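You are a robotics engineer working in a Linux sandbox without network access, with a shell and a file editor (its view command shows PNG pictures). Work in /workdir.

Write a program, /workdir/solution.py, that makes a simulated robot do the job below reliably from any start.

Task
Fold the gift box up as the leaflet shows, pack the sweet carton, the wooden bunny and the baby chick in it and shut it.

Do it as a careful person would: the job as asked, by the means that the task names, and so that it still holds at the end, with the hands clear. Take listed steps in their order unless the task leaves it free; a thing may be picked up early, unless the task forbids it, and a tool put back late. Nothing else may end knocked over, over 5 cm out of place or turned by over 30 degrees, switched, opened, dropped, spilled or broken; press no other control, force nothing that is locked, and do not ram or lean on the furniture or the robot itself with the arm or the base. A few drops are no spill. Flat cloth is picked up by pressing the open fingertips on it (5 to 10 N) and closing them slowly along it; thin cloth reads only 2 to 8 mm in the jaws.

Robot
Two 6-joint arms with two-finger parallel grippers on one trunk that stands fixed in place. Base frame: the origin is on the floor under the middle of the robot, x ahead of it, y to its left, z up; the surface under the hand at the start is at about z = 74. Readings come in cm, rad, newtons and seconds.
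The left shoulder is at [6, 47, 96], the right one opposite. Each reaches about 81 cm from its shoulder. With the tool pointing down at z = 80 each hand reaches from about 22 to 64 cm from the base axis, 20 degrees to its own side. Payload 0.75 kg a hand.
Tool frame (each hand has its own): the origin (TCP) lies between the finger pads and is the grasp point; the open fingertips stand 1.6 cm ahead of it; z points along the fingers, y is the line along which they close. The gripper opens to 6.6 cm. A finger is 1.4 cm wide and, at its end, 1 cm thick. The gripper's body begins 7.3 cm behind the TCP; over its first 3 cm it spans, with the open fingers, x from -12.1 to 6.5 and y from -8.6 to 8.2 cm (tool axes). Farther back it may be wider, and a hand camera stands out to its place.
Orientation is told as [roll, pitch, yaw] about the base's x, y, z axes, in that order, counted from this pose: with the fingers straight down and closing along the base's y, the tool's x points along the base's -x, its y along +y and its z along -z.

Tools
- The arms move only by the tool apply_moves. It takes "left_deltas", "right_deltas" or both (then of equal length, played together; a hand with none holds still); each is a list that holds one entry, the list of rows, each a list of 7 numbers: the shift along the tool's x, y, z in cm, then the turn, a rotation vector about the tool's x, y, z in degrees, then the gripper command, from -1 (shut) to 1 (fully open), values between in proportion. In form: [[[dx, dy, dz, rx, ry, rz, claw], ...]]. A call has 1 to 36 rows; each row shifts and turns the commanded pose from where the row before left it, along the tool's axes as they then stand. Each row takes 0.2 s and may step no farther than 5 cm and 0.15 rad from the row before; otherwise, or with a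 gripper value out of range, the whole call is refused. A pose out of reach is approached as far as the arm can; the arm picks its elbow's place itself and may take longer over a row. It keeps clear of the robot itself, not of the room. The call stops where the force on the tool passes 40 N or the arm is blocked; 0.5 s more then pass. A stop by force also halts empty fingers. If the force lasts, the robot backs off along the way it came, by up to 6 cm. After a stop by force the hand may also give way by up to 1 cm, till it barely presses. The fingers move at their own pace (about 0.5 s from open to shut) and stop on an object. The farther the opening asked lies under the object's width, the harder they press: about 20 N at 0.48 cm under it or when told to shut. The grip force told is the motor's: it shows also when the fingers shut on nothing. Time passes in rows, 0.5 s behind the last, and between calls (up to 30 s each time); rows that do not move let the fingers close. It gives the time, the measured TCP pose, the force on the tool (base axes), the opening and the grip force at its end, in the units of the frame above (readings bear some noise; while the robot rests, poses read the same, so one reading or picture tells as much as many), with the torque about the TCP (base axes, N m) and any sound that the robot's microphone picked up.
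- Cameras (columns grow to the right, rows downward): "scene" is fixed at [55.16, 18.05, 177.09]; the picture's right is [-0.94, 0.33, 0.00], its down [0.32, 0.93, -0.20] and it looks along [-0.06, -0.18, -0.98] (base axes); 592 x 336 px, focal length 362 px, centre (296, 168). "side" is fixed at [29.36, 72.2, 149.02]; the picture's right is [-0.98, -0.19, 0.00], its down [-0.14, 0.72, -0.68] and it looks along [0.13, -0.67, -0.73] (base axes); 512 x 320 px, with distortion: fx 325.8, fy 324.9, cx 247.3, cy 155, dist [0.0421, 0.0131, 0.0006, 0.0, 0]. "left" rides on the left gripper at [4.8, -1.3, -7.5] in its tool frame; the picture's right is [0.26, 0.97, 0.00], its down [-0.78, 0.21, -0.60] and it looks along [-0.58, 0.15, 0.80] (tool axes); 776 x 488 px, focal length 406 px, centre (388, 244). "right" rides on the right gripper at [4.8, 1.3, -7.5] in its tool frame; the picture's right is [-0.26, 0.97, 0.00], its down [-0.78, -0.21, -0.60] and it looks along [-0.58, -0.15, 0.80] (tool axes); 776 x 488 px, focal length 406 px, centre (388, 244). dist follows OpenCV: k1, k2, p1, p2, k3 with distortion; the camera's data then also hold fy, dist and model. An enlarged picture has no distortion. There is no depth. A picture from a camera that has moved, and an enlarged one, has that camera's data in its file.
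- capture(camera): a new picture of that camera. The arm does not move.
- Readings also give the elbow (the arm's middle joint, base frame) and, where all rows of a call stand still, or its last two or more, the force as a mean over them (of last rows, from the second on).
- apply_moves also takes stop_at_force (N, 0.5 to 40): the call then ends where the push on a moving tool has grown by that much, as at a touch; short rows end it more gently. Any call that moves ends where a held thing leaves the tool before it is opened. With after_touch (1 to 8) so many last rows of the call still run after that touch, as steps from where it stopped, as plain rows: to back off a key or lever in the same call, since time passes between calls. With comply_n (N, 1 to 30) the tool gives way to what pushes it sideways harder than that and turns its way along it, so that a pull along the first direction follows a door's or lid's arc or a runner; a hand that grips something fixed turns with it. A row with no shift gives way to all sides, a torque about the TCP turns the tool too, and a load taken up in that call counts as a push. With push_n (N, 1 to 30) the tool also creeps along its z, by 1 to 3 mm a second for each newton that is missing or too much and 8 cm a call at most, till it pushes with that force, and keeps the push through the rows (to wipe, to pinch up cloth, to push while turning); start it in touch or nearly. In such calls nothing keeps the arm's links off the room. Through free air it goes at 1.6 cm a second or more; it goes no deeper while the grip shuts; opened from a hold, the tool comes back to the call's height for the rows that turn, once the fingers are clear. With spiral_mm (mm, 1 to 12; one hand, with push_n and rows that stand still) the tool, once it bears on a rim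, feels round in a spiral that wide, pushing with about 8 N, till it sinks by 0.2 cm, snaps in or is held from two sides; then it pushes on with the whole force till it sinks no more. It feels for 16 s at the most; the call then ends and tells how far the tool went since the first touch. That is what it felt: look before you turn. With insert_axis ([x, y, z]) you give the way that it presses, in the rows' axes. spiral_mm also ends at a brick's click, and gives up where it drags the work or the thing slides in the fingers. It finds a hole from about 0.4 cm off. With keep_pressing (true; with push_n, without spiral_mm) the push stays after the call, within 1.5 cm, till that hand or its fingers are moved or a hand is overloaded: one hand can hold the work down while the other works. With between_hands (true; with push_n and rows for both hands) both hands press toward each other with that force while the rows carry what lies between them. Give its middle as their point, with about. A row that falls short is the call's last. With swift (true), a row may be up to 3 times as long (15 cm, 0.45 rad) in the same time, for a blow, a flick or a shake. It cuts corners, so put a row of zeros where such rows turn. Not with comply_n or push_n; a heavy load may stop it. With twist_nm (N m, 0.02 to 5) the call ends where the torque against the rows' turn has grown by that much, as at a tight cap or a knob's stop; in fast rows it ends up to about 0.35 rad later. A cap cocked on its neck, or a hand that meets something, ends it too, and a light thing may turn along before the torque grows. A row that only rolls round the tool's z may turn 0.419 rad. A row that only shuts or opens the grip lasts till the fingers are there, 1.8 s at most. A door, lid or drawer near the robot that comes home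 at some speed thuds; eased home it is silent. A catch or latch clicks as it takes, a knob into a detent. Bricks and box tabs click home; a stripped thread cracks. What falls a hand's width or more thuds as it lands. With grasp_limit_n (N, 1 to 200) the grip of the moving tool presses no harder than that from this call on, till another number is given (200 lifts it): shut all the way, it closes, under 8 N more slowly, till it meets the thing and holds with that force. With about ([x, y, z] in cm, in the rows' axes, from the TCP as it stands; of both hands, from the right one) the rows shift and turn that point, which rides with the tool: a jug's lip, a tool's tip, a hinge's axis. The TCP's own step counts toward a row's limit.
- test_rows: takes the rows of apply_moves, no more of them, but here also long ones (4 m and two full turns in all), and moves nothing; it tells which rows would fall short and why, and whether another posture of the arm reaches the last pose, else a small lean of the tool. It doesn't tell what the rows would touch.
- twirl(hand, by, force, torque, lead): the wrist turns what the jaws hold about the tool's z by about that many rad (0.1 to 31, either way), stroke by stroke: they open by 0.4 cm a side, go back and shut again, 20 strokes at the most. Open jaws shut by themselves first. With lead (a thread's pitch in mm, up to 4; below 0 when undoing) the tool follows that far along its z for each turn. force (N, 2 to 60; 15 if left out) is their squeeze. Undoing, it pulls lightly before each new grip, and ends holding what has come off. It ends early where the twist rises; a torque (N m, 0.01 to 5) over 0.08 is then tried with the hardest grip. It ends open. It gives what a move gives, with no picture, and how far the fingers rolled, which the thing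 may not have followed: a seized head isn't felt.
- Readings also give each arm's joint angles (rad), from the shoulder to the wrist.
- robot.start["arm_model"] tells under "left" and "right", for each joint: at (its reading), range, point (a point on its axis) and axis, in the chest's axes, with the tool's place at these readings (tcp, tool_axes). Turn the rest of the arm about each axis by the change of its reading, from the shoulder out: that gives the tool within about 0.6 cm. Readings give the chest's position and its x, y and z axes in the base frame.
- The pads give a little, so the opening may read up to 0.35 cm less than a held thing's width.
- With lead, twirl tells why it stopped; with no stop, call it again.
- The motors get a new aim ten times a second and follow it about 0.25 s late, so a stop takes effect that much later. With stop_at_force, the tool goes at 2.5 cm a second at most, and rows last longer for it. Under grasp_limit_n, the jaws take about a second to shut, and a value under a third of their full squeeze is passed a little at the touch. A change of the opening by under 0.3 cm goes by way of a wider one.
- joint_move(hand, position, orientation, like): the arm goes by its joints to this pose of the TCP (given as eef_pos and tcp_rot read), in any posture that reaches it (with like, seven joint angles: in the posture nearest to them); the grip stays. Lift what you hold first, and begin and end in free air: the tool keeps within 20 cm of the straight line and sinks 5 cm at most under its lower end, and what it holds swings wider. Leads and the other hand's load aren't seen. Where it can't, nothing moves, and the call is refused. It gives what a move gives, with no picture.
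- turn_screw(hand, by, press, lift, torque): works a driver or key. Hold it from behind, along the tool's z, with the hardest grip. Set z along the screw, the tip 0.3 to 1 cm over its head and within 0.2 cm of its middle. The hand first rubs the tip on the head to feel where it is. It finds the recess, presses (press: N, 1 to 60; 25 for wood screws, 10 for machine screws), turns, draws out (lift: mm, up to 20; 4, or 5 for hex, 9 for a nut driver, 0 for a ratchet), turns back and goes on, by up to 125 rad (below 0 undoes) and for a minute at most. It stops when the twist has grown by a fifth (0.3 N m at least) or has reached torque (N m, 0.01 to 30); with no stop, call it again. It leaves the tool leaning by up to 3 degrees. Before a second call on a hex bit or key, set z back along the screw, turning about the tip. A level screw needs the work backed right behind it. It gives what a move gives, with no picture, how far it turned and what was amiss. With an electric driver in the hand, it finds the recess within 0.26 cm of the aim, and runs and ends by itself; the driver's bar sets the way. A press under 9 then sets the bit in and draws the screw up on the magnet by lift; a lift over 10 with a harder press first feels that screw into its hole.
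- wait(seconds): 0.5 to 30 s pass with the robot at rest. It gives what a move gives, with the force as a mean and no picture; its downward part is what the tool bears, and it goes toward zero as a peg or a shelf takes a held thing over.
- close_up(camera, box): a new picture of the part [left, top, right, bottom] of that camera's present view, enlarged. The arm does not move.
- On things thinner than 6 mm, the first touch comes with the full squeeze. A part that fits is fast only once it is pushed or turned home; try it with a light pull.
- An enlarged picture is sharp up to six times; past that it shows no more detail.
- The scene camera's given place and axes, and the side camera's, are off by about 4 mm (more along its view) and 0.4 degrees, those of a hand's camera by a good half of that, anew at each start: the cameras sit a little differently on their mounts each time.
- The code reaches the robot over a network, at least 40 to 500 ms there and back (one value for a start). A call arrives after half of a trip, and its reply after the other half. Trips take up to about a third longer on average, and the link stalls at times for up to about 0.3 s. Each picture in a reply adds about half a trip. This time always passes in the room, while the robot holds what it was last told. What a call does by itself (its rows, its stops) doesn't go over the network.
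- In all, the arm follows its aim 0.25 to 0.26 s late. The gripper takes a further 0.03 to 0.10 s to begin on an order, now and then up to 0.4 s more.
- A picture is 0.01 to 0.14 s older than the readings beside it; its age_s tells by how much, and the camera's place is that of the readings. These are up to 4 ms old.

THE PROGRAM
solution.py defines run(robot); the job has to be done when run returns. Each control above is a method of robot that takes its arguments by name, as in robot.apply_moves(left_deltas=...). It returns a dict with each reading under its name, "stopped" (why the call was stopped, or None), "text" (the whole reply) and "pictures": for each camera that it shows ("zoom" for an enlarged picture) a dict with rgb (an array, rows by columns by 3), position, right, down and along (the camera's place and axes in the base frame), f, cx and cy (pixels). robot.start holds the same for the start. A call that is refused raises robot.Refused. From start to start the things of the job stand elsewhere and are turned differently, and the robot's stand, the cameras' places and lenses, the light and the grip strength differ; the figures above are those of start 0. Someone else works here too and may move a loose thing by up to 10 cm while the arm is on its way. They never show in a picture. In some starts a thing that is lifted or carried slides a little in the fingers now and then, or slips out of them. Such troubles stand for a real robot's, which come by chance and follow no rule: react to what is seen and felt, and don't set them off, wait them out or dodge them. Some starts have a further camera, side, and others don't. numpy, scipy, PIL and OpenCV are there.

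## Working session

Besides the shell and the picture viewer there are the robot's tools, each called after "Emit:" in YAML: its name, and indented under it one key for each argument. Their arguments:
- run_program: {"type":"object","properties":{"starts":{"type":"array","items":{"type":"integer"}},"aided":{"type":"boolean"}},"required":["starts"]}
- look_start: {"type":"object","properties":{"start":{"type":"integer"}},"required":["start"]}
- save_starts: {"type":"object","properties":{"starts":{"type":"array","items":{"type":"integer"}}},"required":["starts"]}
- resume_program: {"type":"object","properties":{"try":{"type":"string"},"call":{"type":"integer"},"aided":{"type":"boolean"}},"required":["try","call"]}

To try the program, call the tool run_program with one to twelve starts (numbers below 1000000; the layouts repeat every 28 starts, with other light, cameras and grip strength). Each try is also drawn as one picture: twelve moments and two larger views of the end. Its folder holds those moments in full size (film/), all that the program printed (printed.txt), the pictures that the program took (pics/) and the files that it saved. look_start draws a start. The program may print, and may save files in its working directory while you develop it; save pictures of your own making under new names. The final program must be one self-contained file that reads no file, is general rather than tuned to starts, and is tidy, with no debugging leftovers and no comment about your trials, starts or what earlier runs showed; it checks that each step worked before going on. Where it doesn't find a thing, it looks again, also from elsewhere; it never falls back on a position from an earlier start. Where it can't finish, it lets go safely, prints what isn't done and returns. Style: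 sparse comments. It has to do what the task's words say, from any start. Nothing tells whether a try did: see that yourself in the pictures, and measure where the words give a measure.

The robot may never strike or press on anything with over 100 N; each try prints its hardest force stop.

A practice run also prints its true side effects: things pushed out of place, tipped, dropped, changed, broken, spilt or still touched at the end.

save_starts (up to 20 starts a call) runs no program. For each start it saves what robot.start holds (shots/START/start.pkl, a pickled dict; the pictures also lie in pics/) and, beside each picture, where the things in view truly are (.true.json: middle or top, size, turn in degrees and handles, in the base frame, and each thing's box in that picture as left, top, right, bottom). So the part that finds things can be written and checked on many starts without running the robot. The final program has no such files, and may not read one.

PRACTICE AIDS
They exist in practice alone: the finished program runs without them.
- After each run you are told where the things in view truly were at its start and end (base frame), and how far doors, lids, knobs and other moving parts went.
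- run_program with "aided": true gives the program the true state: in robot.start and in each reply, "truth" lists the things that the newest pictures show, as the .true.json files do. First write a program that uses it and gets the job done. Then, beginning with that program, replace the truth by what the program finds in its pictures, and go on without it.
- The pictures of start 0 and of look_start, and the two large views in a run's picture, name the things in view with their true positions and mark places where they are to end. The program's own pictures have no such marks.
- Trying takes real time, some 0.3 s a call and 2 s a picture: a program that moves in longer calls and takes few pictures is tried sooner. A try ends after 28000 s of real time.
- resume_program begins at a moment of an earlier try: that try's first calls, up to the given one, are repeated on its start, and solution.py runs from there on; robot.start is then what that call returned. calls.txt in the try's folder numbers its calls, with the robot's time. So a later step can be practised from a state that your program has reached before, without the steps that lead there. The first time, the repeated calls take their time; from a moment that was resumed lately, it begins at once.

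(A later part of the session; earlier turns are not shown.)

```bash
cd /workdir && cat m_job.py m_plan.py m_box.py
```

```text
from m_task import *

# ---------------------------------------------------------------- the job
FLOOR = [(x, y) for x in (-5.5, 0, 5.5, 10) for y in (-9, -4.5, 0, 4.5, 9)]
LEFT_FLAP, RIGHT_FLAP = ([(x, s * y) for x in (-5.5, 0, 5.5) for y in (13, 17, 21.5)] for s in (1, -1))
# for each stage of the work: the ranges of x, y, yaw and distance from the right shoulder in which the arms do well, and the table that it needs
PLACES = {
    "front wall": ([(41.5, 43.5), (7, 15), (-12, 2), (0, 69)], FLOOR + LEFT_FLAP + RIGHT_FLAP + [(-13.3, 3.5), (-13.3, -3.5)] + [(-11, y) for y in (-12, -6, 0, 6, 12)]),
    "right side": ([(33, 42), (6, 14), (-5, 10), (0, 67)], FLOOR + LEFT_FLAP + RIGHT_FLAP + [(0, -23.8)]),
    "rest": ([(33, 38), (-1, 8), (8, 16), (0, 58.5)], FLOOR + LEFT_FLAP + [(0, 23.8)] + [(x, -13) for x in (-4, 2, 8)]),
}


class Job(Folder):
    def __init__(self, robot):
        super().__init__(robot)
        self.held = None
        self.tries = Counter()
        self.clicked = Counter()
        self.packed = False

    def better_place(self, stage):
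        """Where the box had better stand for a stage of the work, or None if it stands well enough."""
        (ranges, spots), now = map(np.array, PLACES[stage]), self.box.state[:3]
        places = np.r_[[now], np.stack(np.meshgrid(np.arange(26, 48, 0.5), np.arange(-6, 25), np.arange(-20, 25, 4)), -1).reshape(-1, 3)]
        figures = np.c_[places, np.linalg.norm(places[:, :2] - self.arms["right"].shoulder[:2], axis=1)]
        cost = (((figures - np.clip(figures, *ranges.T)) / [1.5, 3, 10, 2.5]) ** 2).sum(1) + 0.002 * (((places - now) / [1, 1, 3]) ** 2).sum(1)
        c, s = polar(places[:, 2:])
        x, y = places[:, :1] + c * spots[:, 0] - s * spots[:, 1], places[:, 1:2] + s * spots[:, 0] + c * spots[:, 1]
        free = map_coordinates(self.free, [(x - TABLE_X[0, 0]) / CELL, (y - TABLE_Y[0, 0]) / CELL], order=1)
        for gift in self.gifts.values():
            if not self.inside(gift):
                free = np.minimum(free, np.hypot(x - gift.foot[0], y - gift.foot[1]) - 4)
        cost += 8 * (np.maximum(1.1 - free, 0) ** 2).sum(1) + 0.2 * np.maximum(2.5 - free.min(1), 0)
        return places[cost.argmin()] if cost[0] > cost.min() + 0.7 else None

    def take_hold(self, g, hold, grasp):
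        p, R, grip, *_ = hold.plan(*grasp)[0]
        back = -5 * R[:, 2] if hold.pinch else 1.2 * Z
        self.travel(g, p + hold.entry + back, R, grip)
        self.settle(g, 0.3)
        self.confirm()
        self.move(g, way(p + hold.entry, speed=5), *[way(grip=-1)] * (4 * hold.pinch), way(p, push=-hold.force / 2 * Z), way(push=-hold.force * Z))
        self.held = g, hold.kind, [way(), *[way(grip=grip)] * (3 * hold.pinch), way(p + back, speed=6)]

    def let_go(self):
        if self.held:
            (g, _, release), self.held = self.held, None
            self.move(g, *release)
            self.watch(g)

    def perform(self, hands, make):
        """Does a step with the hand that has room for it, the other one holding the box meanwhile. make(hand) gives the step."""
        if self.held and OTHER[self.held[0]] in hands:
            step = make(OTHER[self.held[0]])
            if step.hold and step.hold.kind == self.held[1]:
                room, option, _ = self.choose(step)
                if room > 0.1:
                    return step.act(*option)
        self.let_go()
        choices = []
        for step in map(make, hands):
            if not step.hold:
                self.rest(OTHER[step.h])
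            choices.append((*self.choose(step, step.hold), step))
            if choices[-1][0] > 0.6:
                break
        room, option, grasp, step = max(choices, key=lambda choice: choice[0])
        if room < -1:
            raise Failed("there is no room to work")
        if step.hold:
            self.watch(step.h)
            self.take_hold(OTHER[step.h], step.hold, grasp)
            self.look()
            step = make(step.h)
            step.seeds = option[None]
            option = self.choose(step)[1]
        else:
            self.rest(OTHER[step.h])
        return step.act(*option)

    def wanting(self, name, wish, least):
        return self.box[name] < (wish if self.tries[f"fold the {name}"] < 2 else least)

    def overfold(self, name, first):
        """How far to push a crease so that it springs back to square."""
        return min(self.bent[name] + (89 - self.box[name]) / 0.6, 168) if name in self.bent else first

    def moving(self, stage):
        place = self.better_place(stage) if self.tries[f"move the box for the {stage}"] < 2 else None
        return place is not None and (f"move the box for the {stage}", HANDS, lambda h: self.carry(h, place))

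    def walls(self):
        box = self.box
        if box["back"] < 9:
            return "lift the back wall", HANDS, self.lift_back
        if box["back"] < 62:
            return "raise the back wall", HANDS, lambda h: self.bend_back(h, 88 if box["back"] < 40 else 138)
        if box["front"] < 30:
            return self.moving("front wall") or ("lift the front wall", HANDS, self.lift_front)
        if "front" not in self.bent and self.bent.get("back", 0) < 150:
            return "fold the back", HANDS, lambda h: self.bend_back(h, 152)
        if self.wanting("front", 76, 68):
            return "fold the front", HANDS, lambda h: self.bend_front(h, self.overfold("front", 147))
        if all(box[f"{h} outer"] < 8 and box.over(h) < 12 for h in HANDS) and (move := self.moving("right side")):
            return move
        for side in HANDS:
            for wall, angle in (("back", 148), ("front", 152)):
                if self.wanting(name := f"{side} {wall} ear", 78, 65):
                    return f"fold the {name}", [side], lambda h: self.fold_ear(h, wall, self.overfold(name, angle))
        if abs(box["back"] - 88) > 5.5 and self.tries["square the back wall"] < 2:
            return "square the back wall", ["right"], self.square_back

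    def sides(self):
        box = self.box
        for h in HANDS[::-1]:
            if box[f"{h} outer"] < 25 and box.over(h) < 15:
                return (h == "left" and self.moving("rest")) or (f"lift the {h} side", [h], self.lift_side)
            if box[f"{h} outer"] < 25:
                return f"raise the {h} side", [h], self.raise_side
            if box[f"{h} outer"] < 80 or box.over(h) < 155:
                return f"roll the {h} side in", [h], self.roll_side
            if self.clicked[h] < 2 and self.tries[f"click the {h} side home"] < 2:
                return f"click the {h} side home", [h], self.click_side

    def packing(self):
        if self.packed:
            return None
        self.let_go()
        for h in HANDS:
            self.rest(h)
        self.find_gifts()
        for name in GIFTS:
            if name not in self.gifts:
                raise Failed(f"the {name} is not to be seen")
            if not self.inside(self.gifts[name]):
                self.note({}, but=name)
                return self.moving("rest") or (f"pack the {name}", HANDS[::-1], lambda h: self.pack(h, self.gifts[name]))
        self.packed = True

    def lid(self):
        box = self.box
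        if box["back"] + box["lid"] < 125:
            for side in HANDS:
                if self.wanting(name := f"{side} wing", 88, 82):
                    return f"fold the {name}", [side], lambda h: self.fold_wing(h, self.overfold(name, 156))
            if self.wanting("tuck", 45, 30):
                return "fold the tuck", ["right"], lambda h: self.fold_tuck(h, 95)
        if box["back"] + box["lid"] < 172:
            return "shut the lid", ["right"], self.shut_lid

    def next_step(self):
        """What is to be done next: its name, the hands that can do it, and what makes the step for a hand."""
        begun = any(self.box[f"{h} outer"] > 25 for h in HANDS)
        return (not begun and self.walls()) or self.sides() or self.packing() or self.lid()

    def get_clear(self):
        self.carrying = False
        for h in HANDS:
            if not self.held or self.held[0] != h:
                self.back_out(h)
        self.let_go()

    def work(self):
        while todo := self.next_step():
            name, hands, make = todo
            self.tries[name] += 1
            self.attempt = self.tries[name]
            if self.attempt > 7:
                raise Failed(f"could not {name}")
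            clicks, folds = self.clicks, {}
            try:
                folds = self.perform(hands, make)
            except Failed:
                self.get_clear()
            self.clicked[hands[0]] += self.clicks - clicks
            for h in HANDS:
                if h not in self.parked and not (self.held and self.held[0] == h):
                    self.watch(h)
            self.look(folds)
        self.let_go()
from m_cal import *

# ---------------------------------------------------------------- choosing stances


def polar(angle):
    return np.cos(np.radians(angle)), np.sin(np.radians(angle))


def bear(R, n, gap=0.0):
    """How far the fingertips reach from their middle in that direction."""
    return 0.7 * abs(R[:, 0] @ n) + (1.0 + gap / 2) * abs(R[:, 1] @ n)


class Options:
    """A family of ways to do something: plan(*numbers) for numbers around the seeds."""

    def __init__(self, plan, seeds, spread):
        self.plan, self.seeds, self.spread = plan, np.array(seeds, float), np.array(spread, float)


class Hold(Options):
    """Ways to hold the box while the other hand works: by a pinch or a touch, and with a force downward. The hold is taken at a shift of entry."""

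    def __init__(self, kind, plan, seeds, spread, force, pinch=False, entry=0):
        super().__init__(plan, seeds, spread)
        self.kind, self.force, self.pinch, self.entry = kind, force, pinch, entry


class Step(Options):
    """Ways for a hand to do a piece of work: act(*numbers) does it and gives the creases that it has worked on, with their likely folds."""

    def __init__(self, h, plan, seeds, spread, act, hold=None):
        super().__init__(plan, seeds, spread)
        self.h, self.act, self.hold = h, act, hold


class Planner(Eyes):
    attempt = 1

    def at(self, h, x, y, z):
        """A place by the box, with y toward that hand's side and z from the table."""
        return self.box.point([x, SIDE[h] * y, z - CARD / 2])

    def along(self, h, x, y, z):
        return self.box.vector([x, SIDE[h] * y, z])

    def stance(self, h, ahead, out, camera):
        """Tool axes that lean toward the lid and to the hand's own side, its camera turned inward from the lid; degrees."""
        z = -unit(self.along(h, np.tan(np.radians(ahead)), np.tan(np.radians(out)), 1))
        c, s = polar(camera)
        return tool_axes(z, cross(self.along(h, c, -s, 0), z))

    def rooms(self, h, stages, held, clouds):
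        """The room that the hand has at each stage, and the other hand where it holds the box meanwhile.

        A stage is a waypoint, the box as it then stands and the panels that the fingers may touch."""
        def cloud(box, touched):
            key = (box.state.tobytes(), touched)
            if key not in clouds:
                clouds[key] = np.r_[self.things, box_cloud(box, touched)]
            return clouds[key]

        arm, other = self.arms[h], self.arms[OTHER[h]]
        rest = (*other.goal, other.grip)
        if held:
            rest, borne = held[0][:3], held[1]
            q, miss, bent = other.posture(*rest[:2])
            yield min(ease(other, q, miss), leeway(other, *held[0][:4]))
        beside, before = arm_cloud(other, *rest), None
        for stage in stages:
            if stage is None:
                before = None
                continue
            point, box, touched = stage
            q, miss, elbow = arm.posture(*point[:2])
            yield ease(arm, q, miss) if before is None or np.abs(q - before).max() < 2.5 else -2
            yield clearance(arm, *point[:3], np.r_[cloud(box, touched), beside], elbow)
            before = q
            if held:
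                yield clearance(other, *rest, cloud(box, borne), bent)

    def choose(self, work, hold=None, tries=250):
        """The room that the best numbers found for a step and for the other hand's hold leave, and these numbers."""
        h, n, clouds, rng = work.h, len(work.spread), {}, np.random.default_rng(self.attempt)
        seeds = [np.r_[a, b] for a in work.seeds for b in (hold.seeds if hold else [[]])]
        spread = np.r_[work.spread, hold.spread if hold else []]

        def worth(option, floor=-np.inf):
            total = 0.0
            for room in self.rooms(h, work.plan(*option[:n]), hold and hold.plan(*option[n:]), clouds):
                total -= max(1.2 - room, 0) ** 2
                if total < floor:
                    break
            return total

        best = (-np.inf,)
        for score, k in sorted(((worth(seed), k) for k, seed in enumerate(seeds)), reverse=True)[:3]:
            step = np.zeros(len(spread))
            for i in range(tries):
                if score + 0.03 * step @ step > -0.15:
                    break
                trial = step + rng.normal(size=len(step)) * (rng.random(len(step)) < 3 / len(step)) * (0.8, 0.25)[i % 2]
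                cost = 0.03 * trial @ trial
                if (value := worth(seeds[k] + trial * spread, score + cost) - cost) > score:
                    step, score = trial, value
            if score > best[0]:
                best = (score, seeds[k] + step * spread)
            if best[0] > -1:
                break
        option = best[1]
        room = min(self.rooms(h, work.plan(*option[:n]), hold and hold.plan(*option[n:]), clouds))
        return room, option[:n], option[n:]
from m_core import *

# ---------------------------------------------------------------- the box
# Box frame: origin under the middle of the floor, x toward the lid, y to the left; z = 0 is the card's mid-plane.
CARD = 0.2
LONG, WIDE, HIGH = 9.07, 5.35, 6.0
LID_AT, TUCK_AT, EAR_AT, WING_AT, TOP_AT, INNER_AT = 11.35, 21.83, 8.85, 8.27, 15.07, 15.57


def mirrored(half):
    return half + [(x, -y) for x, y in half[::-1]]


def box_panels():
    """name: (parent, point on the crease, its axis, outline in the flat blank)"""
    panels = {
        "floor": (None, (0, 0), Z, mirrored([(WIDE, LONG), (-WIDE, LONG)])),
        "front": ("floor", (-WIDE, 0), Y, mirrored([(-10.24, 0.2), (-10.55, 0.8), (-11.33, 1.1), (-11.33, EAR_AT), (-WIDE, EAR_AT)])),
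        "back": ("floor", (WIDE, 0), -Y, mirrored([(LID_AT, EAR_AT), (WIDE, EAR_AT)])),
        "lid": ("back", (LID_AT, 0), -Y, mirrored([(TUCK_AT, WING_AT), (LID_AT, WING_AT)])),
        "tuck": ("lid", (TUCK_AT, 0), -Y, mirrored([(27.26, 5.62), (27.1, 6.48), (26.62, 7.18), (25.92, 7.66), (25.06, 7.84), (TUCK_AT, 7.84)])),
    }
    ear = [(11.17, EAR_AT), (11.0, 11.32), (9.57, 13.78), (5.97, 13.78), (5.58, 13.42), (5.58, EAR_AT)]
    wing = [(21.34, WING_AT), (19.49, 13.44), (15.94, 13.44), (14.63, 12.55), (13.51, 11.65), (12.62, 10.76), (12.03, 9.87), (11.7, 9.0), (11.58, WING_AT)]
    sides = [
        ("front ear", "front", EAR_AT, [(-x, y) for x, y in ear]),
        ("back ear", "back", EAR_AT, ear),
        ("wing", "lid", WING_AT, wing),
        ("outer", "floor", LONG, [(5.44, LONG), (5.44, TOP_AT), (-5.44, TOP_AT), (-5.44, LONG)]),
        ("top", "outer", TOP_AT, [(5.1, TOP_AT), (5.1, INNER_AT), (-5.1, INNER_AT), (-5.1, TOP_AT)]),
        ("inner", "top", INNER_AT, [(5.1, INNER_AT), (4.85, 21.38), (3.9, 21.38), (3.7, 21.58), (1.95, 21.58), (1.75, 21.38), (-1.75, 21.38),
                                    (-1.95, 21.58), (-3.7, 21.58), (-3.9, 21.38), (-4.85, 21.38), (-5.1, INNER_AT)]),
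    ]
    for side, s in zip(HANDS, (1, -1)):
        for name, parent, at, outline in sides:
            parent = parent if parent in panels else f"{side} {parent}"
            panels[f"{side} {name}"] = (parent, (0, s * at), s * X, [(x, s * y) for x, y in outline])
    return panels


PANELS = box_panels()
NAMES = list(PANELS)
INDEX = {name: i for i, name in enumerate(NAMES)}
GRID = 20  # cells a cm in the map of the flat blank


def flat_map():
    labels = np.full((44 * GRID, 48 * GRID), -1, np.int32)
    for i, (_, _, _, outline) in enumerate(PANELS.values()):
        corners = ((np.array(outline) + [14, 24]) * GRID - 0.5)[:, ::-1]
        cv2.fillPoly(labels, [np.round(corners * 16).astype(np.int32)], i, shift=4)
    return labels


LABELS = flat_map()


def label_at(x, y):
    i = np.clip(((x + 14) * GRID).astype(int), 0, LABELS.shape[0] - 1)
    j = np.clip(((y + 24) * GRID).astype(int), 0, LABELS.shape[1] - 1)
    return LABELS[i, j]


def edge_samples(step=0.45):
    """Points along the panels' edges: panel, place, direction and outward normal, in the flat blank."""
    out = []
    for i, (_, _, _, outline) in enumerate(PANELS.values()):
        poly = np.c_[outline, np.zeros(len(outline))]
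        sign = np.sign(np.cross(poly, np.roll(poly, -1, 0))[:, 2].sum())
        for a, b in zip(poly, np.roll(poly, -1, 0)):
            length = np.linalg.norm(b - a)
            n = int((length - 0.4) / step)
            for s in 0.2 + (np.arange(n) + 0.5) / max(n, 1) * (length - 0.4):
                t = (b - a) / length
                out.append((i, a + s * t, t, sign * np.cross(t, Z)))
    return [np.array(column) for column in zip(*out)]


EDGE_PANEL, EDGE_AT, EDGE_ALONG, EDGE_OUT = edge_samples()


class Box:
    """state: x, y, yaw, then the fold of each crease; angles in degrees."""

    def __init__(self, state):
        self.state = np.array(state, float)
        n = len(NAMES)
        self.R, self.t = np.empty((n, 3, 3)), np.empty((n, 3))
        self.R[0], self.t[0] = turn(Z, state[2]), [state[0], state[1], TABLE + CARD / 2]
        for i in range(1, n):
            parent, at, axis, _ = PANELS[NAMES[i]]
            k, at = INDEX[parent], np.array([*at, 0.0])
            self.R[i] = self.R[k] @ turn(axis, state[2 + i])
            self.t[i] = self.t[k] + (self.R[k] - self.R[i]) @ at

    def __getitem__(self, name):
        return self.state[2 + INDEX[name]]

    def over(self, side):
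        """How far a side's inner wall is rolled over its outer wall."""
        return self[f"{side} top"] + self[f"{side} inner"]

    def placed(self, place):
        return Box(np.r_[place, self.state[3:]])

    def folded(self, folds):
        state = self.state.copy()
        for name, angle in folds.items():
            state[2 + INDEX[name]] = angle
        return box_of(tuple(state))

    def point(self, p, panel="floor"):
        i = INDEX[panel]
        return np.asarray(p, float) @ self.R[i].T + self.t[i]

    def vector(self, v, panel="floor"):
        return np.asarray(v, float) @ self.R[INDEX[panel]].T

    def local(self, p, panel="floor"):
        i = INDEX[panel]
        return (np.asarray(p, float) - self.t[i]) @ self.R[i]

    def edges(self, k, lift):
        R = self.R[EDGE_PANEL[k]]
        return np.einsum("nij,nj->ni", R, EDGE_AT[k]) + R[:, :, 2] * lift[:, None] + self.t[EDGE_PANEL[k]]

    def cast(self, origin, rays, panels=None):
        """The first panel that each ray meets (-1 for none) and how far along the ray it lies."""
        label, depth = np.full(len(rays), -1), np.full(len(rays), np.inf)
        for i in range(len(NAMES)) if panels is None else panels:
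            o, d = (origin - self.t[i]) @ self.R[i], rays @ self.R[i]
            s = np.clip(-o[2] / (d[:, 2] + 1e-12), -1e4, 1e4)
            hit = (label_at(o[0] + s * d[:, 0], o[1] + s * d[:, 1]) == i) & (s > 0) & (s < depth)
            label[hit], depth[hit] = i, s[hit]
        return label, depth


@lru_cache(500)
def box_of(state):
    return Box(state)


def flat_box(x, y, yaw):
    return Box(np.r_[x, y, yaw, np.zeros(len(NAMES) - 1)])
```

```bash
cd /workdir && cat dev.py mk lg; cat m_room.py
```

```text
import pickle, time, copy, traceback, os
os.environ['OMP_NUM_THREADS']=os.environ['OPENBLAS_NUM_THREADS']='1'
from m_job import *
cv2.setNumThreads(1)
np.set_printoptions(precision=1,suppress=True,linewidth=200)
SEEN=set();T0=time.time();LIMIT=[1e12];PROBE=[]
START=int(os.getcwd().split('start')[-1]) if 'start' in os.getcwd() else -1
class Spy:
    def __init__(s,robot,n=0):
        s.r=robot;s.start=robot.start;s.Refused=robot.Refused;s.n=n;s.truth={};s.fresh=set();s.t=0;s.last={}
        s.take(robot.start)
    def take(s,r):
        s.t=r.get('time_s',s.t)
        for t in r.get('truth') or []: s.truth[t['name']]=t;s.fresh.add(t['name'])
    def __getattr__(s,k):
        if k.startswith('__'): raise AttributeError(k)
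        def f(**a):
            s.n+=1
            r=getattr(s.r,k)(**a); s.take(r)
            return r
        return f
def log(*a,f='log.txt',**k):
    with open(f,'a') as o: print(*a,file=o,**k)
def vlog(*a,**k): log(*a,f='verbose.txt',**k)
def both(*a,**k): log(*a,**k);vlog(*a,**k)
def tkey(n): return 'gift box '+{'front':'front wall','back':'back wall','tuck':'tuck flap'}.get(n,n.replace('outer','outer wall').replace('inner','inner wall').replace('top','wall top').replace('wing','lid wing'))
def abbr(n): return ''.join(w[0] for w in n.split()).upper()+('' if ' ' in n else n[1])
def to_cal(M,p):
    a,b,(dy,)=M.frame;return turn(Z,dy)@(np.array(p,float)-[*a,0])+[*b,0]
def true_box(M):
    T=M.robot.truth;b=T['gift box']
    return Box([*to_cal(M,b['centre'])[:2],b['yaw']+90+M.frame[2][0]]+[T[tkey(n)]['now'] if tkey(n) in T else M.box[n] for n in NAMES[1:]])
def short(M,state=None,key='a'):
    T=M.robot.truth;last=M.robot.last.setdefault(key,{});out=[]
    if state is None:
        if 'gift box' not in T: return ''
        state=true_box(M).state;b=T['gift box'];ex=[b['centre'][2],b['tilt']]
    else: ex=[74.1,0]
    for n,v in zip(NAMES[1:],state[3:]):
        if abs(v-last.get(n,0))>1.5: last[n]=v;out.append(abbr(n)+f'{v:.0f}')
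    v=np.r_[state[:3],ex]
    if np.abs((v-last.get('box',0))/[.25,.25,1.5,.25,1.5]).max()>1: last['box']=v;out.append('box(%.1f %.1f %.0f'%tuple(v[:3])+(' z%.1f t%.0f)'%tuple(v[3:]) if v[3]>74.25 or v[4]>1 else ')'))
    for k in('sweet carton','wooden bunny','baby chick'):
        if k in T:
            t=T[k];v=np.r_[to_cal(M,t['centre']),t['yaw'],t['tilt']]
            if k in last and np.abs((v-last[k])/[.3,.3,.3,5,5]).max()>1:
                out.append(k.split()[1]+'(%.1f %.1f %.1f %.0f t%.0f)'%(*Box(state).local(v[:3]),v[3]-state[2],v[4]));last[k]=v
            last.setdefault(k,v)
    return ' '.join(out)
def pack_view(v): return dict(png=cv2.imencode('.png',v.rgb)[1],f=v.f,cx=v.centre[0],cy=v.centre[1],pose=(v.p,v.R))
def unpack_view(d): return View(dict(d,rgb=cv2.imdecode(d['png'],1)),d['pose'])
class Dev(Job):
    aided=False
    frame=((0,0),(0,0),(0,))
    def ckpt(s):
        rb,rp=s.robot,s.reply;s.robot=s.reply=None;lens=s.lens;s.lens=copy.copy(lens)
        s.lens.__dict__={k:v for k,v in lens.__dict__.items() if k in('f','centre','size','p','R')}
        pickle.dump((s,rb.n,rb.truth),open(f'ck_{rb.n}.pkl','wb'));s.robot,s.reply=rb,rp
    def move(s,h,*p,**a):
        try: super().move(h,*p,**a)
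        finally:
            arm=s.arms[h];heard=' '.join(l for l in s.reply.get('text','').split('\n') if 'heard' in l)[:80]
            vlog('  ',s.robot.n,h[0],'%.1f %.1f %.2f'%tuple(s.box.local(arm.pose[0])+[0,0,.1]),'e %.1f %.1f %.1f'%tuple(s.box.R[0].T@(arm.pose[0]-arm.goal[0])),'f %.0f %.0f %.0f'%tuple(arm.force),'g%.1f'%arm.gap,short(s,key='v'),heard)
    def call(s,name,**a):
        r=super().call(name,**a)
        if 'out of reach' in r.get('text',''): both(' [SHORT',s.robot.n,[l[:300] for l in r['text'].split('\n') if 'out of reach' in l],']',end='')
        for l in r.get('text','').split('\n'):
            k=re.sub(r'[-\d., ]+','',l)[:60]
            if k not in SEEN: SEEN.add(k);log(s.robot.n,l[:300],f='lines.txt')
        if r.get('stopped'): both(' [STOP',s.robot.n,r['stopped'][:70]+']',end='')
        return r
    def travel(s,h,*p,**a):
        super().travel(h,*p,**a)
        if s.box and (t:=short(s,key='v')): vlog('  ',s.robot.n,h[0],'travel',t)
    def choose(s,work,hold=None,**k):
        r=super().choose(work,hold,**k);vlog('   chose',work.h,'%.1f'%r[0],r[1],r[2]);log(' %s%s%.1f'%(work.h[0],'+'*bool(hold),r[0]),end='');return r
    def next_step(s):
        if time.time()>LIMIT[0] or (PROBE and s.box['back']>30): raise Failed('real time is up')
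        s.ckpt();n=s.robot.n;todo=super().next_step()
        if todo: both('\n%d %ds cpu%d %dm'%(n,s.robot.t,time.process_time(),(time.time()-T0)/60),todo[0]+':',end='');vlog()
        return todo
    def perform(s,*a):
        try: return super().perform(*a)
        except Failed as e: both(' FAILED',e,end='');raise
    def record(s,views,prior,folds,kind):
        R=s.robot
        if s.aided:
            for y,h in((12,'left'),(-12,'right')):
                if kind=='look' and any(tkey(n) not in R.fresh for n in NAMES[1:] if (h in n or ' ' not in n) and not('ear' in n and s.box.over(h)>150)): s.around(s.box.point([0,y,3]),6)
        rec=dict(kind=kind,prior=prior,folds=folds,state=true_box(s).state if s.aided else None,fresh=set(R.fresh),truth=copy.deepcopy(R.truth),held=s.held and s.held[:2],
            arms={h:(*a.pose,a.grip,a.q+a.offset) for h,a in s.arms.items()},views=[pack_view(v) for v in views],tries=dict(s.tries))
        pickle.dump(rec,open(f'look_{R.n:04d}.pkl','wb'))
    def aim(s,h,gift):
        d=super().aim(h,gift);log(' aim',d,end='');return d
class Aided(Dev):
    aided=True
    def look(s,folds={}):
        s.robot.fresh=set();prior=s.box.state;views=s.views();s.record(views,prior,folds,'look')
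        s.box=true_box(s);both(' ->',short(s),end='');vlog()
    def confirm(s):
        s.robot.fresh=set();views=s.views()[:1];s.record(views,s.box.state,{},'confirm')
        if np.abs((true_box(s).state-s.box.state)[:3]/[.7,.7,4]).max()>1: raise Failed('the box has moved')
    def calibrate(s):
        super().calibrate();t=true_box(s)
        s.frame=(t.state[:2],s.box.state[:2],(s.box.state[2]-t.state[2],))
        log('cal',s.box.state[:3],t.state[:3],[np.degrees(a.offset) for a in s.arms.values()],{k:(g.foot,round(g.heading)) for k,g in s.gifts.items()},end='')
def go(robot,cls,resume=None,then=None):
    if resume:
        M,n,T=pickle.load(open('/workdir/runs/'+resume,'rb'));M.__class__=cls;M.robot=Spy(robot,n);M.reply=robot.start;M.robot.truth={**T,**M.robot.truth}
    else: M=cls(Spy(robot))
    try:
        if not resume: M.calibrate()
        if then: then(M)
        else: M.work()
        both('\nDONE')
    except Exception as e:
        both('\nEND',e if isinstance(e,Failed) else traceback.format_exc()[-1200:])
    M.ckpt();both(M.robot.n,'%ds cpu%d'%(M.robot.t,time.process_time()))
#!/bin/bash
# mk CLASS MINUTES [probe starts]
cat > /workdir/solution.py <<F
import sys;sys.path.insert(0,'/workdir')
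from dev import *
LIMIT[0]=$(( $(date +%s) + $2 * 60 ))
if START in [$3]: PROBE.append(1)
def run(robot): go(robot,$1)
F
#!/bin/bash
d=$(ls -d /workdir/runs/* | tail -1); n=$(basename $d | cut -c1-3)
for r in /workdir/runs/${n}_*; do echo $r; cat $r/log.txt | cut -c1-${1:-220}; done; date +%T
from m_box import *

# ---------------------------------------------------------------- clearance
PLATFORM_EDGE, PLATFORM_TOP = 17.0, 83.0


def gap_of(grip):
    return 3.3 * (grip + 1)


def grip_of(gap):
    return gap / 3.3 - 1


@cache
def hand_blocks(grip, loaded=False):
    """The gripper's half y > 0 as blocks in the frame of its fingertips: middles and half sizes. The first four are a finger."""
    g = gap_of(grip) / 2
    spans = [(-w, w, g, g + t, near, far) for w, t, near, far in [(0.7, 1.0, 0, 2.5), (1.5, 1.6, 2.5, 4.5), (2.6, 2.5, 4.5, 7), (3.0, 2.5, 7, 9)]]
    spans += [(-3, 3, -8.6, 8.6, 8.9, 12), (3, 6.5, -3, 3, 8.5, 11.5), (-12.3, -3, -2.8, 2.8, 10.5, 16), (-3.2, 3.2, -3.5, 3.5, 12, 24)]
    spans += [(-3.3, 3.3, -g, g, -0.5, 1.5)] * loaded
    spans = np.array(spans, np.float32).reshape(-1, 3, 2) * np.float32([[1], [1], [-1]])
    return spans.mean(2), np.abs(spans[:, :, 1] - spans[:, :, 0]) / 2


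@cache
def hand_points(grip):
    points = []
    for middle, half in zip(*hand_blocks(grip)):
        grid = np.stack(np.meshgrid(*[np.linspace(-1, 1, 2 + int(h)) for h in half]), -1).reshape(-1, 3)
        points.append(middle + grid[np.abs(grid).max(1) == 1] * half)
    points = np.concatenate(points)
    points = points[points[:, 1] >= 0]
    return np.r_[points, points * [1, -1, 1]]


def panel_points():
    x, y = (a.ravel() for a in np.meshgrid(np.arange(-10.5, 28, 1.5), np.arange(-21, 22, 1.5)))
    label = label_at(x, y)
    return np.r_[label[label >= 0], EDGE_PANEL[::2]], np.r_[np.c_[x, y, 0 * x][label >= 0], EDGE_AT[::2]]


SPOT_PANEL, SPOT_AT = panel_points()


def box_cloud(box, touched=()):
    """Points on the card, each with the first block of the hand that has to keep off it."""
    first = np.where(np.isin(SPOT_PANEL, [INDEX[name] for name in touched]), 3, 0)
    return np.c_[np.einsum("nij,nj->ni", box.R[SPOT_PANEL], SPOT_AT) + box.t[SPOT_PANEL], first].astype(np.float32)


def arm_cloud(arm, p, R, grip):
    elbow, wrist = arm.posture(p, R)[2], p - arm.hand * R[:, 2]
    ring = 3.2 * np.array([(np.cos(a), np.sin(a), 0) for a in np.arange(8) * np.pi / 4]) @ tool_axes(wrist - elbow, Z + 0.01 * X).T
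    points = np.r_[hand_points(grip) @ R.T + p, (np.linspace(elbow, wrist, 12)[:, None] + ring).reshape(-1, 3)]
    return np.c_[points, np.zeros(len(points))].astype(np.float32)


def off_platform(p, R, grip):
    out = hand_points(grip) @ R.T + p - [PLATFORM_EDGE, 0, PLATFORM_TOP]
    return np.maximum(out[:, 0], out[:, 2]).min()


def leeway(arm, p, R, grip, force=(0, 0, 0)):
    """How readily the robot takes the command for this pose, which it keeps off its platform by its own readings; on the scale of a clearance."""
    q = arm.posture(p, R)[0] - arm.offset
    return 2 * off_platform(*arm.fk(q - (arm.slack(q, force)[1] if np.any(force) else 0)), grip) - 0.4


def clearance(arm, p, R, grip, cloud, elbow, loaded=False):
    """How near the hand and the forearm come to these points and the platform, and the hand behind its tips to the table."""
    middle, half = hand_blocks(grip, loaded)
    local = np.float32(R.T) @ cloud[:, :3].T - np.float32(R.T @ p)[:, None]
    x, y, z = local
    close = x * x + y * y + (z + 11) ** 2 < 280
    d = np.abs(np.array([x[close], np.abs(y[close]), z[close]]) - middle[:, :, None]) - half[:, :, None]
    d = np.sqrt((np.maximum(d, 0) ** 2).sum(1)) + np.minimum(d.max(1), 0)
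    near = d[np.arange(len(d))[:, None] >= cloud[close, 3]].min(initial=5.0)
    low = p + (middle * [1, 0, 1]) @ R.T - (half + middle * Y) @ np.abs(R.T)
    near = min(near, low[1:, 2].min() - TABLE)
    if (np.maximum(low[:, 0] - PLATFORM_EDGE, low[:, 2] - PLATFORM_TOP) < 2.5).any():
        near = min(near, off_platform(p, R, grip), leeway(arm, p, R, grip))
    link = np.float32(R.T @ (elbow - p) + arm.hand * Z)
    z = z + np.float32(arm.hand)
    t = np.clip((x * link[0] + y * link[1] + z * link[2]) / (link @ link), 0, 1)
    return float(min(near, np.sqrt(((x - t * link[0]) ** 2 + (y - t * link[1]) ** 2 + (z - t * link[2]) ** 2).min(initial=1e4)) - 4.0))
```

```bash
cd /workdir && cat m_cal.py m_vision.py
```

```text
from m_motion import *

# ---------------------------------------------------------------- calibration
VIEWPOINTS = [(45, -10, 0, 33), (10, -15, 25, 33), (45, 10, 15, 30), (85, 5, -10, 33), (110, -15, -25, 33), (60, -25, -25, 30), (30, -20, -15, 36), (0, 5, 30, 30)]
VIEWPOINTS += [(yaw, lean, roll, 35) for lean in (10, 0, 20) for yaw in (60, 30, 90, 5, 115) for roll in (0, 25, -25, 45, -45)]


def pose_error(a, b):
    return np.r_[a[0] - b[0], cv2.Rodrigues(a[1] @ b[1].T)[0].ravel()]


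def adjust(arms, scene, box, sightings):
    """Fits the joints' offsets, the cameras' mounts and the blank's place to camera poses seen in the blank's frame.

    A sighting is (camera, joint readings, pose, covariance). Gives the scene camera's pose and the blank."""
    noise = np.diag([0.03] * 3 + [0.001] * 3) ** 2
    whiten = [np.linalg.inv(np.linalg.cholesky(s[3] + noise)) for s in sightings]
    spread = np.r_[np.tile([0.02, 0.02, 0.03, 0.06, 0.06, 0.06], 2), np.tile([0.15] * 3 + [0.004] * 3, 2), [0.5] * 3, [0.007] * 3, 5, 5, 10]

    def parts(x):
        x = x * spread
        mounts = {h: shifted(arms[h].told_mount, d) for h, d in zip(HANDS, x[12:24].reshape(2, 6))}
        return dict(zip(HANDS, x[:12].reshape(2, 6))), mounts, shifted(scene, x[24:30]), box.state[:3] + x[30:]

    def residuals(x):
        offsets, mounts, fixed, (bx, by, yaw) = parts(x)
        back, out = turn(Z, box.state[2] - yaw), []
        for (name, q, seen, _), W in zip(sightings, whiten):
            p, R = fixed
            if name in arms:
                p, R = arms[name].fk(q + offsets[name])
                p, R = p + R @ mounts[name][0], R @ mounts[name][1]
            out.append(W @ pose_error((back @ (p - [bx, by, 0]) + [*box.state[:2], 0], back @ R), seen))
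        return np.r_[np.concatenate(out), x]

    fit = least_squares(residuals, np.zeros(len(spread)))
    offsets, mounts, fixed, place = parts(least_squares(residuals, fit.x, loss="soft_l1", f_scale=2.0).x)
    for h, arm in arms.items():
        arm.offset, arm.mount = offsets[h], mounts[h]
    return fixed, flat_box(*place)


class Eyes(Motion):
    def __init__(self, robot):
        super().__init__(robot)
        self.lens = View(robot.start["pictures"]["scene"])
        self.scene = self.lens.p, self.lens.R
        self.free, self.room, self.gifts = None, self.things, {}
        self.parked = {}

    def picture(self, h):
        return View(self.call("capture", camera=h)["pictures"][h], self.arms[h].camera())

    def zoom(self, points):
        """An enlarged picture of the scene camera that holds these points."""
        size, uv = self.lens.size, self.lens.project(points, self.scene)
        lo, hi = uv.min(0) - 6, uv.max(0) + 6
        span = size * np.clip(((hi - lo) / size).max(), 1 / 6, 1)
        lo = np.clip((lo + hi - span) / 2, 0, size - span)
        return View(self.call("close_up", camera="scene", box=[int(round(v)) for v in (*lo, *(lo + span))])["pictures"]["zoom"], self.scene)

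    def overview(self):
        return self.zoom([(x, y, TABLE) for x in (16, 74) for y in (-48, 46)])

    def travel(self, h, *pose, **args):
        self.parked.pop(h, None)
        super().travel(h, *pose, **args)

    def rest(self, h):
        """Takes a hand out of the way and out of the scene camera's view of the table."""
        if self.parked.get(h) != "rest":
            self.travel(h, np.array([24, SIDE[h] * 54, 100.0]), turn(Z, -SIDE[h] * 20) @ DOWN)
            self.parked[h] = "rest"

    def watch(self, h):
        """Takes a hand aside, with its camera on the box."""
        if self.parked.get(h) != "watch":
            arm, middle = self.arms[h], np.array([*self.box.state[:2], TABLE + 4])
            eye = middle + [max(-5, 26 - middle[0]), SIDE[h] * 30, 24]
            along = unit(middle + 2 * X - eye)
            right = unit(cross(along, Z))
            R = turn(right, -7) @ np.array([right, cross(along, right), along]).T @ arm.mount[1].T
            self.travel(h, eye - R @ arm.mount[0], R, 1)
            self.parked[h] = "watch"

    def viewpoint(self, h, yaw, lean, roll, distance):
        """A pose from which the hand's camera looks at the blank's middle."""
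        arm, s = self.arms[h], SIDE[h]
        R = turn(Z, -s * yaw) @ turn(Y, -lean) @ turn(X, -s * roll) @ DOWN
        aim = R @ arm.mount[1] @ unit([0, -0.15, 1])
        p = self.box.point([5, 0, 0]) - distance * aim - R @ arm.mount[0]
        return p + Z * max(0, TABLE + 12 - p[2]), R

    def sightings(self, h):
        arm, tried, found = self.arms[h], [], []
        for spec in VIEWPOINTS:
            p, R = self.viewpoint(h, *spec)
            q, miss, elbow = arm.posture(p, R)
            new = all(np.linalg.norm(q - other) > 0.45 for other in tried)
            if len(found) < 8 and len(tried) < 12 and new and ease(arm, q, miss) > 0 and clearance(arm, p, R, 1, self.things, elbow) > 3:
                tried.append(q)
                self.travel(h, p, R, 1)
                if seen := locate_camera(self.picture(h), self.box, 100):
                    found.append((h, arm.q.copy(), *seen))
        self.rest(h)
        return found

    def calibrate(self):
        """Finds the blank and learns from it where the hands and cameras truly are."""
        for h in HANDS:
            self.rest(h)
        for _ in range(4):
            view = self.overview()
            self.free, self.room = survey(view)
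            self.things = self.room
            self.box, share = find_blank(view)
            if share < 0.6:
                continue
            before = locate_camera(self.zoom(self.box.point(EDGE_AT)), self.box, 20)
            found = [self.sightings(h) for h in HANDS]
            after = locate_camera(self.zoom(self.box.point(EDGE_AT)), self.box, 20)
            if before and after and min(map(len, found)) > 2 and np.linalg.norm(before[0][0] - after[0][0]) < 1.5:
                self.scene, self.box = adjust(self.arms, self.scene, self.box, [("scene", None, *before), ("scene", None, *after), *found[0], *found[1]])
                self.free, self.room = survey(self.overview())
                self.find_gifts()
                return
        raise Failed("the flat box is not to be seen")

    def inside(self, gift):
        x, y, _ = self.box.local(gift.foot)
        return abs(x) < WIDE and abs(y) < LONG

    def level(self, p):
        """The height of what a thing at p stands on, or None off the table."""
        i, j = np.round((p[:2] - [TABLE_X[0, 0], TABLE_Y[0, 0]]) / CELL).astype(int)
        if (np.abs(self.box.local(p)[:2]) < [WIDE, LONG]).all():
            return TABLE + CARD
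        if np.hypot(*(self.room[self.room[:, 3] > 0, :2] - p[:2]).T).min(initial=9) < 1.2:
            return TABLE + 0.4
        return TABLE if 0 <= i < len(self.free) and 0 <= j < len(self.free[0]) and self.free[i, j] > 0 else None

    def around(self, p, reach):
        return self.zoom([p + [x, y, 0] for x in (-reach, reach) for y in (-reach, reach)])

    def note(self, gifts, but=None):
        self.gifts.update(gifts)
        self.things = np.concatenate([self.room] + [gift.cloud() for name, gift in self.gifts.items() if name != but and not self.inside(gift)])

    def find_gifts(self, names=GIFTS):
        """Looks for gifts where they were, on the tray and then all over the table. Gives the ones that it has found."""
        tray = self.room[self.room[:, 3] > 0, :3]
        areas = [(self.gifts[name].foot, 7) for name in names if name in self.gifts] + [(tray.mean(0), 12)] * bool(len(tray))
        areas += [(self.box.point([0, 0, 0]), 10)] + [(np.array([x, y, TABLE]), 14) for y in (-32, -7, 18) for x in (30, 54)]
        found = {}
        for area in areas:
            view = self.around(*area)
            found |= {name: gift for name in names if name not in found and (gift := find_gift(view, name, self.level))}
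            if len(found) == len(names):
                break
        self.note(found)
        return found

    def aim(self, h, gift):
        """How far beside its reckoned place the hand's camera sees a gift that it is about to grip."""
        seen = find_gift(self.picture(h), gift.name, self.level)
        turned = seen and gift.name != "chick" and abs((seen.heading - gift.heading + 90) % 180 - 90) > 12
        if not seen or turned or np.linalg.norm(seen.foot - gift.foot) > 1.8:
            self.note({gift.name: seen or gift})
            raise Failed(f"the {gift.name} has moved")
        return seen.foot - gift.foot

    def views(self):
        corners = self.box.edges(np.arange(len(EDGE_AT)), np.zeros(len(EDGE_AT)))
        return [self.zoom(np.r_[corners + [3, 3, 0], corners - [3, 3, 0], corners + 3 * Z])] + [self.picture(h) for h in HANDS if self.parked.get(h) == "watch"]
from m_box import *

# ---------------------------------------------------------------- pictures


def sample(image, uv, outside=0.0):
    return map_coordinates(image, [uv[..., 1] - 0.5, uv[..., 0] - 0.5], order=1, cval=outside)


class View:
    def __init__(self, picture, pose=None):
        self.rgb = picture["rgb"]
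        self.f, self.centre = picture["f"], np.array([picture["cx"], picture["cy"]])
        self.size = np.array(self.rgb.shape[1::-1])
        self.p, self.R = pose or told_pose(picture)
        smooth = cv2.GaussianBlur(self.rgb.astype(np.float32), (0, 0), 0.8)
        r, g, b = np.moveaxis(smooth, 2, 0)
        self.smooth = smooth
        self.magenta = r + b - 2 * g
        self.light = np.log(g + 8)
        lr, lb = np.log((r + 6) / (g + 6)), np.log((b + 6) / (g + 6))
        self.pink = ((lr + lb > 0.17) & (lr > 0.1) & (r > 45)).astype(np.float32)
        self.wood = ((lb < -0.13) & (lr + lb < 0.1) & (r > 50)).astype(np.float32)
        self.blue = ((lb - lr > 0.2) & (lb > 0.03) & (b > 60)).astype(np.float32)
        self.pale = ((np.abs(lr) < 0.13) & (np.abs(lb) < 0.13) & (g > 100)).astype(np.float32)
        self.lr, self.lb = lr, lb

    def project(self, P, pose=None):
        p, R = pose or (self.p, self.R)
        d = (np.asarray(P, float) - p) @ R
        return self.centre + self.f * d[..., :2] / np.maximum(d[..., 2:], 0.1)

    def rays(self, uv):
        d = (np.asarray(uv, float) - self.centre) / self.f
        return np.concatenate([d, np.ones_like(d[..., :1])], -1) @ self.R.T

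    def on_level(self, uv, z):
        d = self.rays(uv)
        return self.p + d * (z - self.p[2]) / d[..., 2:]


def told_pose(picture):
    axes = np.column_stack([picture["right"], picture["down"], picture["along"]])
    return np.array(picture["position"], float), Rotation.from_matrix(axes).as_matrix()


def shifted(pose, d):
    return pose[0] + d[:3], rot(d[3:]) @ pose[1]


def find_blank(view):
    """Matches the flat blank's shape to the pink on the table. Gives the box and the share of it that is seen."""
    cells = 2
    gx, gy = np.meshgrid(np.arange(-20, 100, 1 / cells), np.arange(-70, 80, 1 / cells), indexing="ij")
    uv = view.project(np.dstack([gx, gy, np.full(gx.shape, TABLE + CARD)]))
    pink, wood = sample(view.pink, uv), sample(view.wood, uv)
    tx, ty = np.meshgrid(*[np.arange(-30 * cells, 30 * cells + 1) / cells] * 2, indexing="ij")
    best = (-np.inf,)
    for yaw in range(-180, 180, 3):
        c, s = np.cos(np.radians(yaw)), np.sin(np.radians(yaw))
        shape = (label_at(c * tx + s * ty, c * ty - s * tx) >= 0).astype(np.float32)
        score = cv2.matchTemplate(pink - wood, shape, cv2.TM_CCORR) / shape.sum()
        i, j = np.unravel_index(score.argmax(), score.shape)
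        if score[i, j] > best[0]:
            best = (score[i, j], gx[i, j] + 30, gy[i, j] + 30, yaw)
    return flat_box(*best[1:]), best[0]


def seen_edges(view, box):
    """The box's edge points in sight: index, side of the card, pixel, outward normal, what lies beyond."""
    k = np.arange(len(EDGE_AT))
    R = box.R[EDGE_PANEL]
    P = box.edges(k, np.zeros(len(k)))
    along, out = np.einsum("nij,nj->ni", R, EDGE_ALONG), np.einsum("nij,nj->ni", R, EDGE_OUT)
    u = view.project(P)
    t = view.project(P + 0.01 * along) - u
    n = unit(np.c_[t[:, 1], -t[:, 0]] + 1e-12)
    n *= np.where(((view.project(P + 0.01 * out) - u) * n).sum(1) < 0, -1, 1)[:, None]
    lift = CARD / 2 * np.sign(((view.project(P + 0.01 * R[:, :, 2]) - u) * n).sum(1))
    depth = (P - view.p) @ view.R[:, 2]
    reach = (0.3 * view.f / np.maximum(depth, 1))[:, None]
    first = box.cast(view.p, view.rays(u - 0.3 * reach * n))[1]
    inside = box.cast(view.p, view.rays(u - reach * n))[0]
    beyond = box.cast(view.p, view.rays(u + reach * n))[0]
    ok = (depth > 3) & (first > depth - 0.5) & (inside >= 0) & (u > 4).all(1) & (u < view.size - 4).all(1)
    ok &= np.linalg.norm(t, axis=1) > 0.3 * 0.01 * view.f / np.maximum(depth, 1)
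    k, lift = k[ok], lift[ok]
    return k, lift, view.project(box.edges(k, lift)), n[ok], beyond[ok]


def nearest_step(strength, t, reach):
    """Where along each line the strongest step lies, near ones preferred."""
    j = (strength * np.exp(-0.5 * (t / reach) ** 2)).argmax(1)
    w = np.where(np.abs(np.arange(len(t)) - j[:, None]) <= 2, np.maximum(strength, 0) ** 2, 0)
    return w @ t / (w.sum(1) + 1e-9), strength[np.arange(len(j)), j] > 0


def outline_points(view, u, n, reach, beyond):
    t = np.arange(-reach - 3, reach + 3.01, 0.5)
    line = u[:, None] + n[:, None] * t[:, None]
    pink, other, m = sample(view.pink, line), sample(beyond, line), sample(view.magenta, line)
    strength = np.where((pink[:, :-12] > 0.9) & (other[:, 12:] > 0.9), m[:, 4:-8] - m[:, 8:-4], 0)
    d, ok = nearest_step(strength, t[6:-6], reach)
    return u + n * d[:, None], ok


def locate_camera(view, box, search):
    """Fits the camera's pose to the flat blank. Gives the pose and its covariance, or None."""
    told = (view.p, view.R)
    d = np.zeros(6)
    flat = np.flatnonzero(label_at(*(EDGE_AT + 0.9 * EDGE_OUT).T[:2]) < 0)
    if search:
        score = cv2.GaussianBlur(view.pink - view.wood, (0, 0), 4)
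        inner, outer = (box.point(EDGE_AT[flat[::2]] + s * EDGE_OUT[flat[::2]]) for s in (-0.9, 0.9))
        shifts = np.stack(np.meshgrid(*[np.arange(-search, search + 1, 5)] * 2), -1).reshape(-1, 1, 2)
        best = -np.inf
        for roll in np.radians(np.arange(-10, 11, 2.5)):
            for ahead in (-2, 0, 2):
                trial = np.r_[ahead * view.R[:, 2], roll * view.R[:, 2]]
                pose = shifted(told, trial)
                s = (sample(score, view.project(inner, pose) + shifts) - sample(score, view.project(outer, pose) + shifts)).sum(1)
                if s.max() > best:
                    best, (du, dv) = s.max(), shifts[s.argmax(), 0] / view.f
                    d = trial + np.r_[0, 0, 0, dv * view.R[:, 0] - du * view.R[:, 1]]
    for reach in (20, 16, 12, 8, 5, 3, 3):
        view.p, view.R = shifted(told, d)
        k, lift, u, n, _ = seen_edges(view, box)
        target, ok = outline_points(view, u, n, reach, view.wood)
        ok &= np.isin(k, flat)
        if ok.sum() < 40:
            return None
        P, target, n = box.edges(k[ok], lift[ok]), target[ok], n[ok]
        fit = least_squares(lambda d: np.r_[((view.project(P, shifted(told, d)) - target) * n).sum(1), 0.1 * d[:3]],
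                            d, loss="cauchy", f_scale=max(0.5, reach / 6))
        d = fit.x
    if np.median(np.abs(fit.fun)) > 0.5 or np.percentile(np.abs(fit.fun), 85) > 1.2:
        return None
    view.p, view.R = shifted(told, d)
    return (view.p, view.R), 0.4 ** 2 * np.linalg.inv(fit.jac.T @ fit.jac)


# ---------------------------------------------------------------- the table and the things on it
CELL = 0.5
TABLE_X, TABLE_Y = np.meshgrid(np.arange(10, 85, CELL), np.arange(-55, 55, CELL), indexing="ij")


def blobs(mask, close):
    mask = cv2.morphologyEx(mask.astype(np.uint8), cv2.MORPH_CLOSE, np.ones((close, close), np.uint8))
    return sorted(cv2.findContours(mask, cv2.RETR_EXTERNAL, cv2.CHAIN_APPROX_SIMPLE)[0], key=cv2.contourArea, reverse=True)


def hull(mask, area):
    """The cells within the convex hull of all patches of at least that many square cm."""
    mask = cv2.morphologyEx(mask.astype(np.uint8), cv2.MORPH_OPEN, np.ones((2, 2), np.uint8))
    patches = [outline for outline in blobs(mask, 3) if cv2.contourArea(outline) * CELL ** 2 > area]
    return cv2.fillPoly(0 * mask, [cv2.convexHull(np.concatenate(patches))] if patches else [], 1) > 0


def survey(view):
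    """How far each cell of the table is from its edge, the tray and the leaflet, and points on these two."""
    uv = view.project(np.dstack([TABLE_X, TABLE_Y, np.full(TABLE_X.shape, TABLE + 0.4)]))
    table = hull(sample(view.wood + view.pink, uv) > 0.5, 250)
    tray = hull((sample(view.blue, uv) > 0.5) & table, 15)
    paper = hull((sample(view.pale, uv) > 0.5) & table & ~tray & (TABLE_X > 48), 60)
    beyond = np.cumsum(paper, 0) > 0
    foot = (np.cumsum(beyond, 0) == 1) & (np.arange(TABLE_Y.shape[1]) % 4 == 0)
    rim = tray & (np.indices(tray.shape) % 3 == 0).all(0)
    points = [np.c_[TABLE_X[m] + 0.45 * z, TABLE_Y[m], np.tile([TABLE + z, m is rim], (m.sum(), 1))] for m, z in [(rim, 1)] + [(foot, z) for z in range(0, 28, 3)]]
    free = (table & ~tray & ~beyond).astype(np.uint8)
    return cv2.distanceTransform(free, cv2.DIST_L2, 5) * CELL, np.concatenate(points).astype(np.float32)


def prism(outline, height):
    return np.array([(x, y, z) for x, y in outline for z in (0, height)], float)


def disc(x, radius):
    return [(x + radius * np.cos(a), radius * np.sin(a)) for a in np.arange(16) * np.pi / 8]


def ball(x, z, radius, half):
    return np.array([(*p, z + half * np.sin(a)) for a in np.linspace(-1.5, 1.5, 7) for p in disc(x, radius * np.cos(a))])


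# each gift as convex parts, with the origin under the point where it is gripped and its width along y
GIFTS = {
    "carton": [prism(mirrored([(3, 2), (-3, 2)]), 2.2)],
    "bunny": [prism(disc(-0.4, 1.7), 1.8), prism(disc(2.1, 1.15), 1.8), prism(mirrored([(2.6, 0.9), (4.3, 1.0), (4.8, 0.55)]), 1.8)],
    "chick": [ball(0, 1.3, 1.7, 1.3), ball(0.65, 2.45, 1.05, 1.05)],
}


class Gift:
    def __init__(self, name, foot, heading):
        self.name, self.foot, self.heading = name, np.array(foot, float), heading
        self.parts = [part @ turn(Z, heading).T + foot for part in GIFTS[name]]
        self.width = 2 * float(GIFTS[name][0][:, 1].max())

    def cloud(self):
        points = np.concatenate([np.r_[part[::3], (part[::3] + part.mean(0)) / 2] if len(part) > 12 else np.linspace(part, np.roll(part, 2, 0), 4).reshape(-1, 3)
                                 for part in self.parts])
        return np.c_[points, np.zeros(len(points))].astype(np.float32)

    def shadow(self, view, corner, shape):
        mask = np.zeros(shape, np.uint8)
        for part in self.parts:
            cv2.fillConvexPoly(mask, cv2.convexHull(np.round((view.project(part) - corner - 0.5) * 8).astype(np.int32)), 1, shift=3)
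        return mask


def middle_of(mask):
    m = cv2.moments(mask, True)
    return np.array([m["m10"], m["m01"]]) / max(m["m00"], 1) + 0.5


def find_gift(view, name, level):
    """The gift whose outline best matches a patch of its colour, or None. level(p) is the height of what it would stand on there."""
    lr, lb, green = view.lr, view.lb, view.smooth[..., 1]
    colour = {"carton": (lr < -0.15) & (lr + lb < -0.35) & (green > 40),
              "bunny": (lr > -0.09) & (lb > -0.16) & (lr + lb < 0.16) & (green > 95),
              "chick": (lb < -0.58) & (lr > -0.08) & (green > 50)}[name]
    best, half = (0.62, None), np.concatenate(GIFTS[name]).mean(0)[2]
    for outline in blobs(cv2.morphologyEx(colour.astype(np.uint8), cv2.MORPH_OPEN, np.ones((2, 2), np.uint8)), 3)[:40]:
        u, v, w, h = cv2.boundingRect(outline)
        spot = view.on_level([u + w / 2, v + h / 2], TABLE + half)
        z, scale = level(spot), view.f / np.linalg.norm(spot - view.p)
        if z is None or not (2.5 < max(w, h) / scale < 12 and cv2.contourArea(outline) > 5 * scale ** 2):
            continue
        corner, shape = np.array([u - w // 2, v - h // 2]), (2 * h, 2 * w)
        patch = cv2.fillPoly(np.zeros(shape, np.uint8), [outline - corner], 1)
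        target = view.on_level(corner + middle_of(patch), z + half)

        def match(heading):
            gift = Gift(name, target - half * Z, heading)
            for _ in range(2):
                gift = Gift(name, gift.foot + target - view.on_level(corner + middle_of(gift.shadow(view, corner, shape)), z + half), heading)
            mask = gift.shadow(view, corner, shape)
            return (mask & patch).sum() / (mask | patch).sum(), gift
        found = max(map(match, range(0, 360, 15)), key=lambda m: m[0])
        found = max(map(match, found[1].heading + np.arange(-9, 10, 1.5)), key=lambda m: m[0])
        beak = np.argwhere((lr > 0.45) & (lb < -0.6))[:, ::-1] + 0.5 if name == "chick" else []
        beak = [d for d in view.on_level(beak, z + 2.45) - found[1].foot if 1.2 < math.hypot(*d[:2]) < 2.6] if len(beak) else []
        if len(beak) > 2:
            found = found[0], match(np.degrees(math.atan2(*np.median(beak, 0)[1::-1])))[1]
        best = max(best, found, key=lambda m: m[0])
    return best[1]
```

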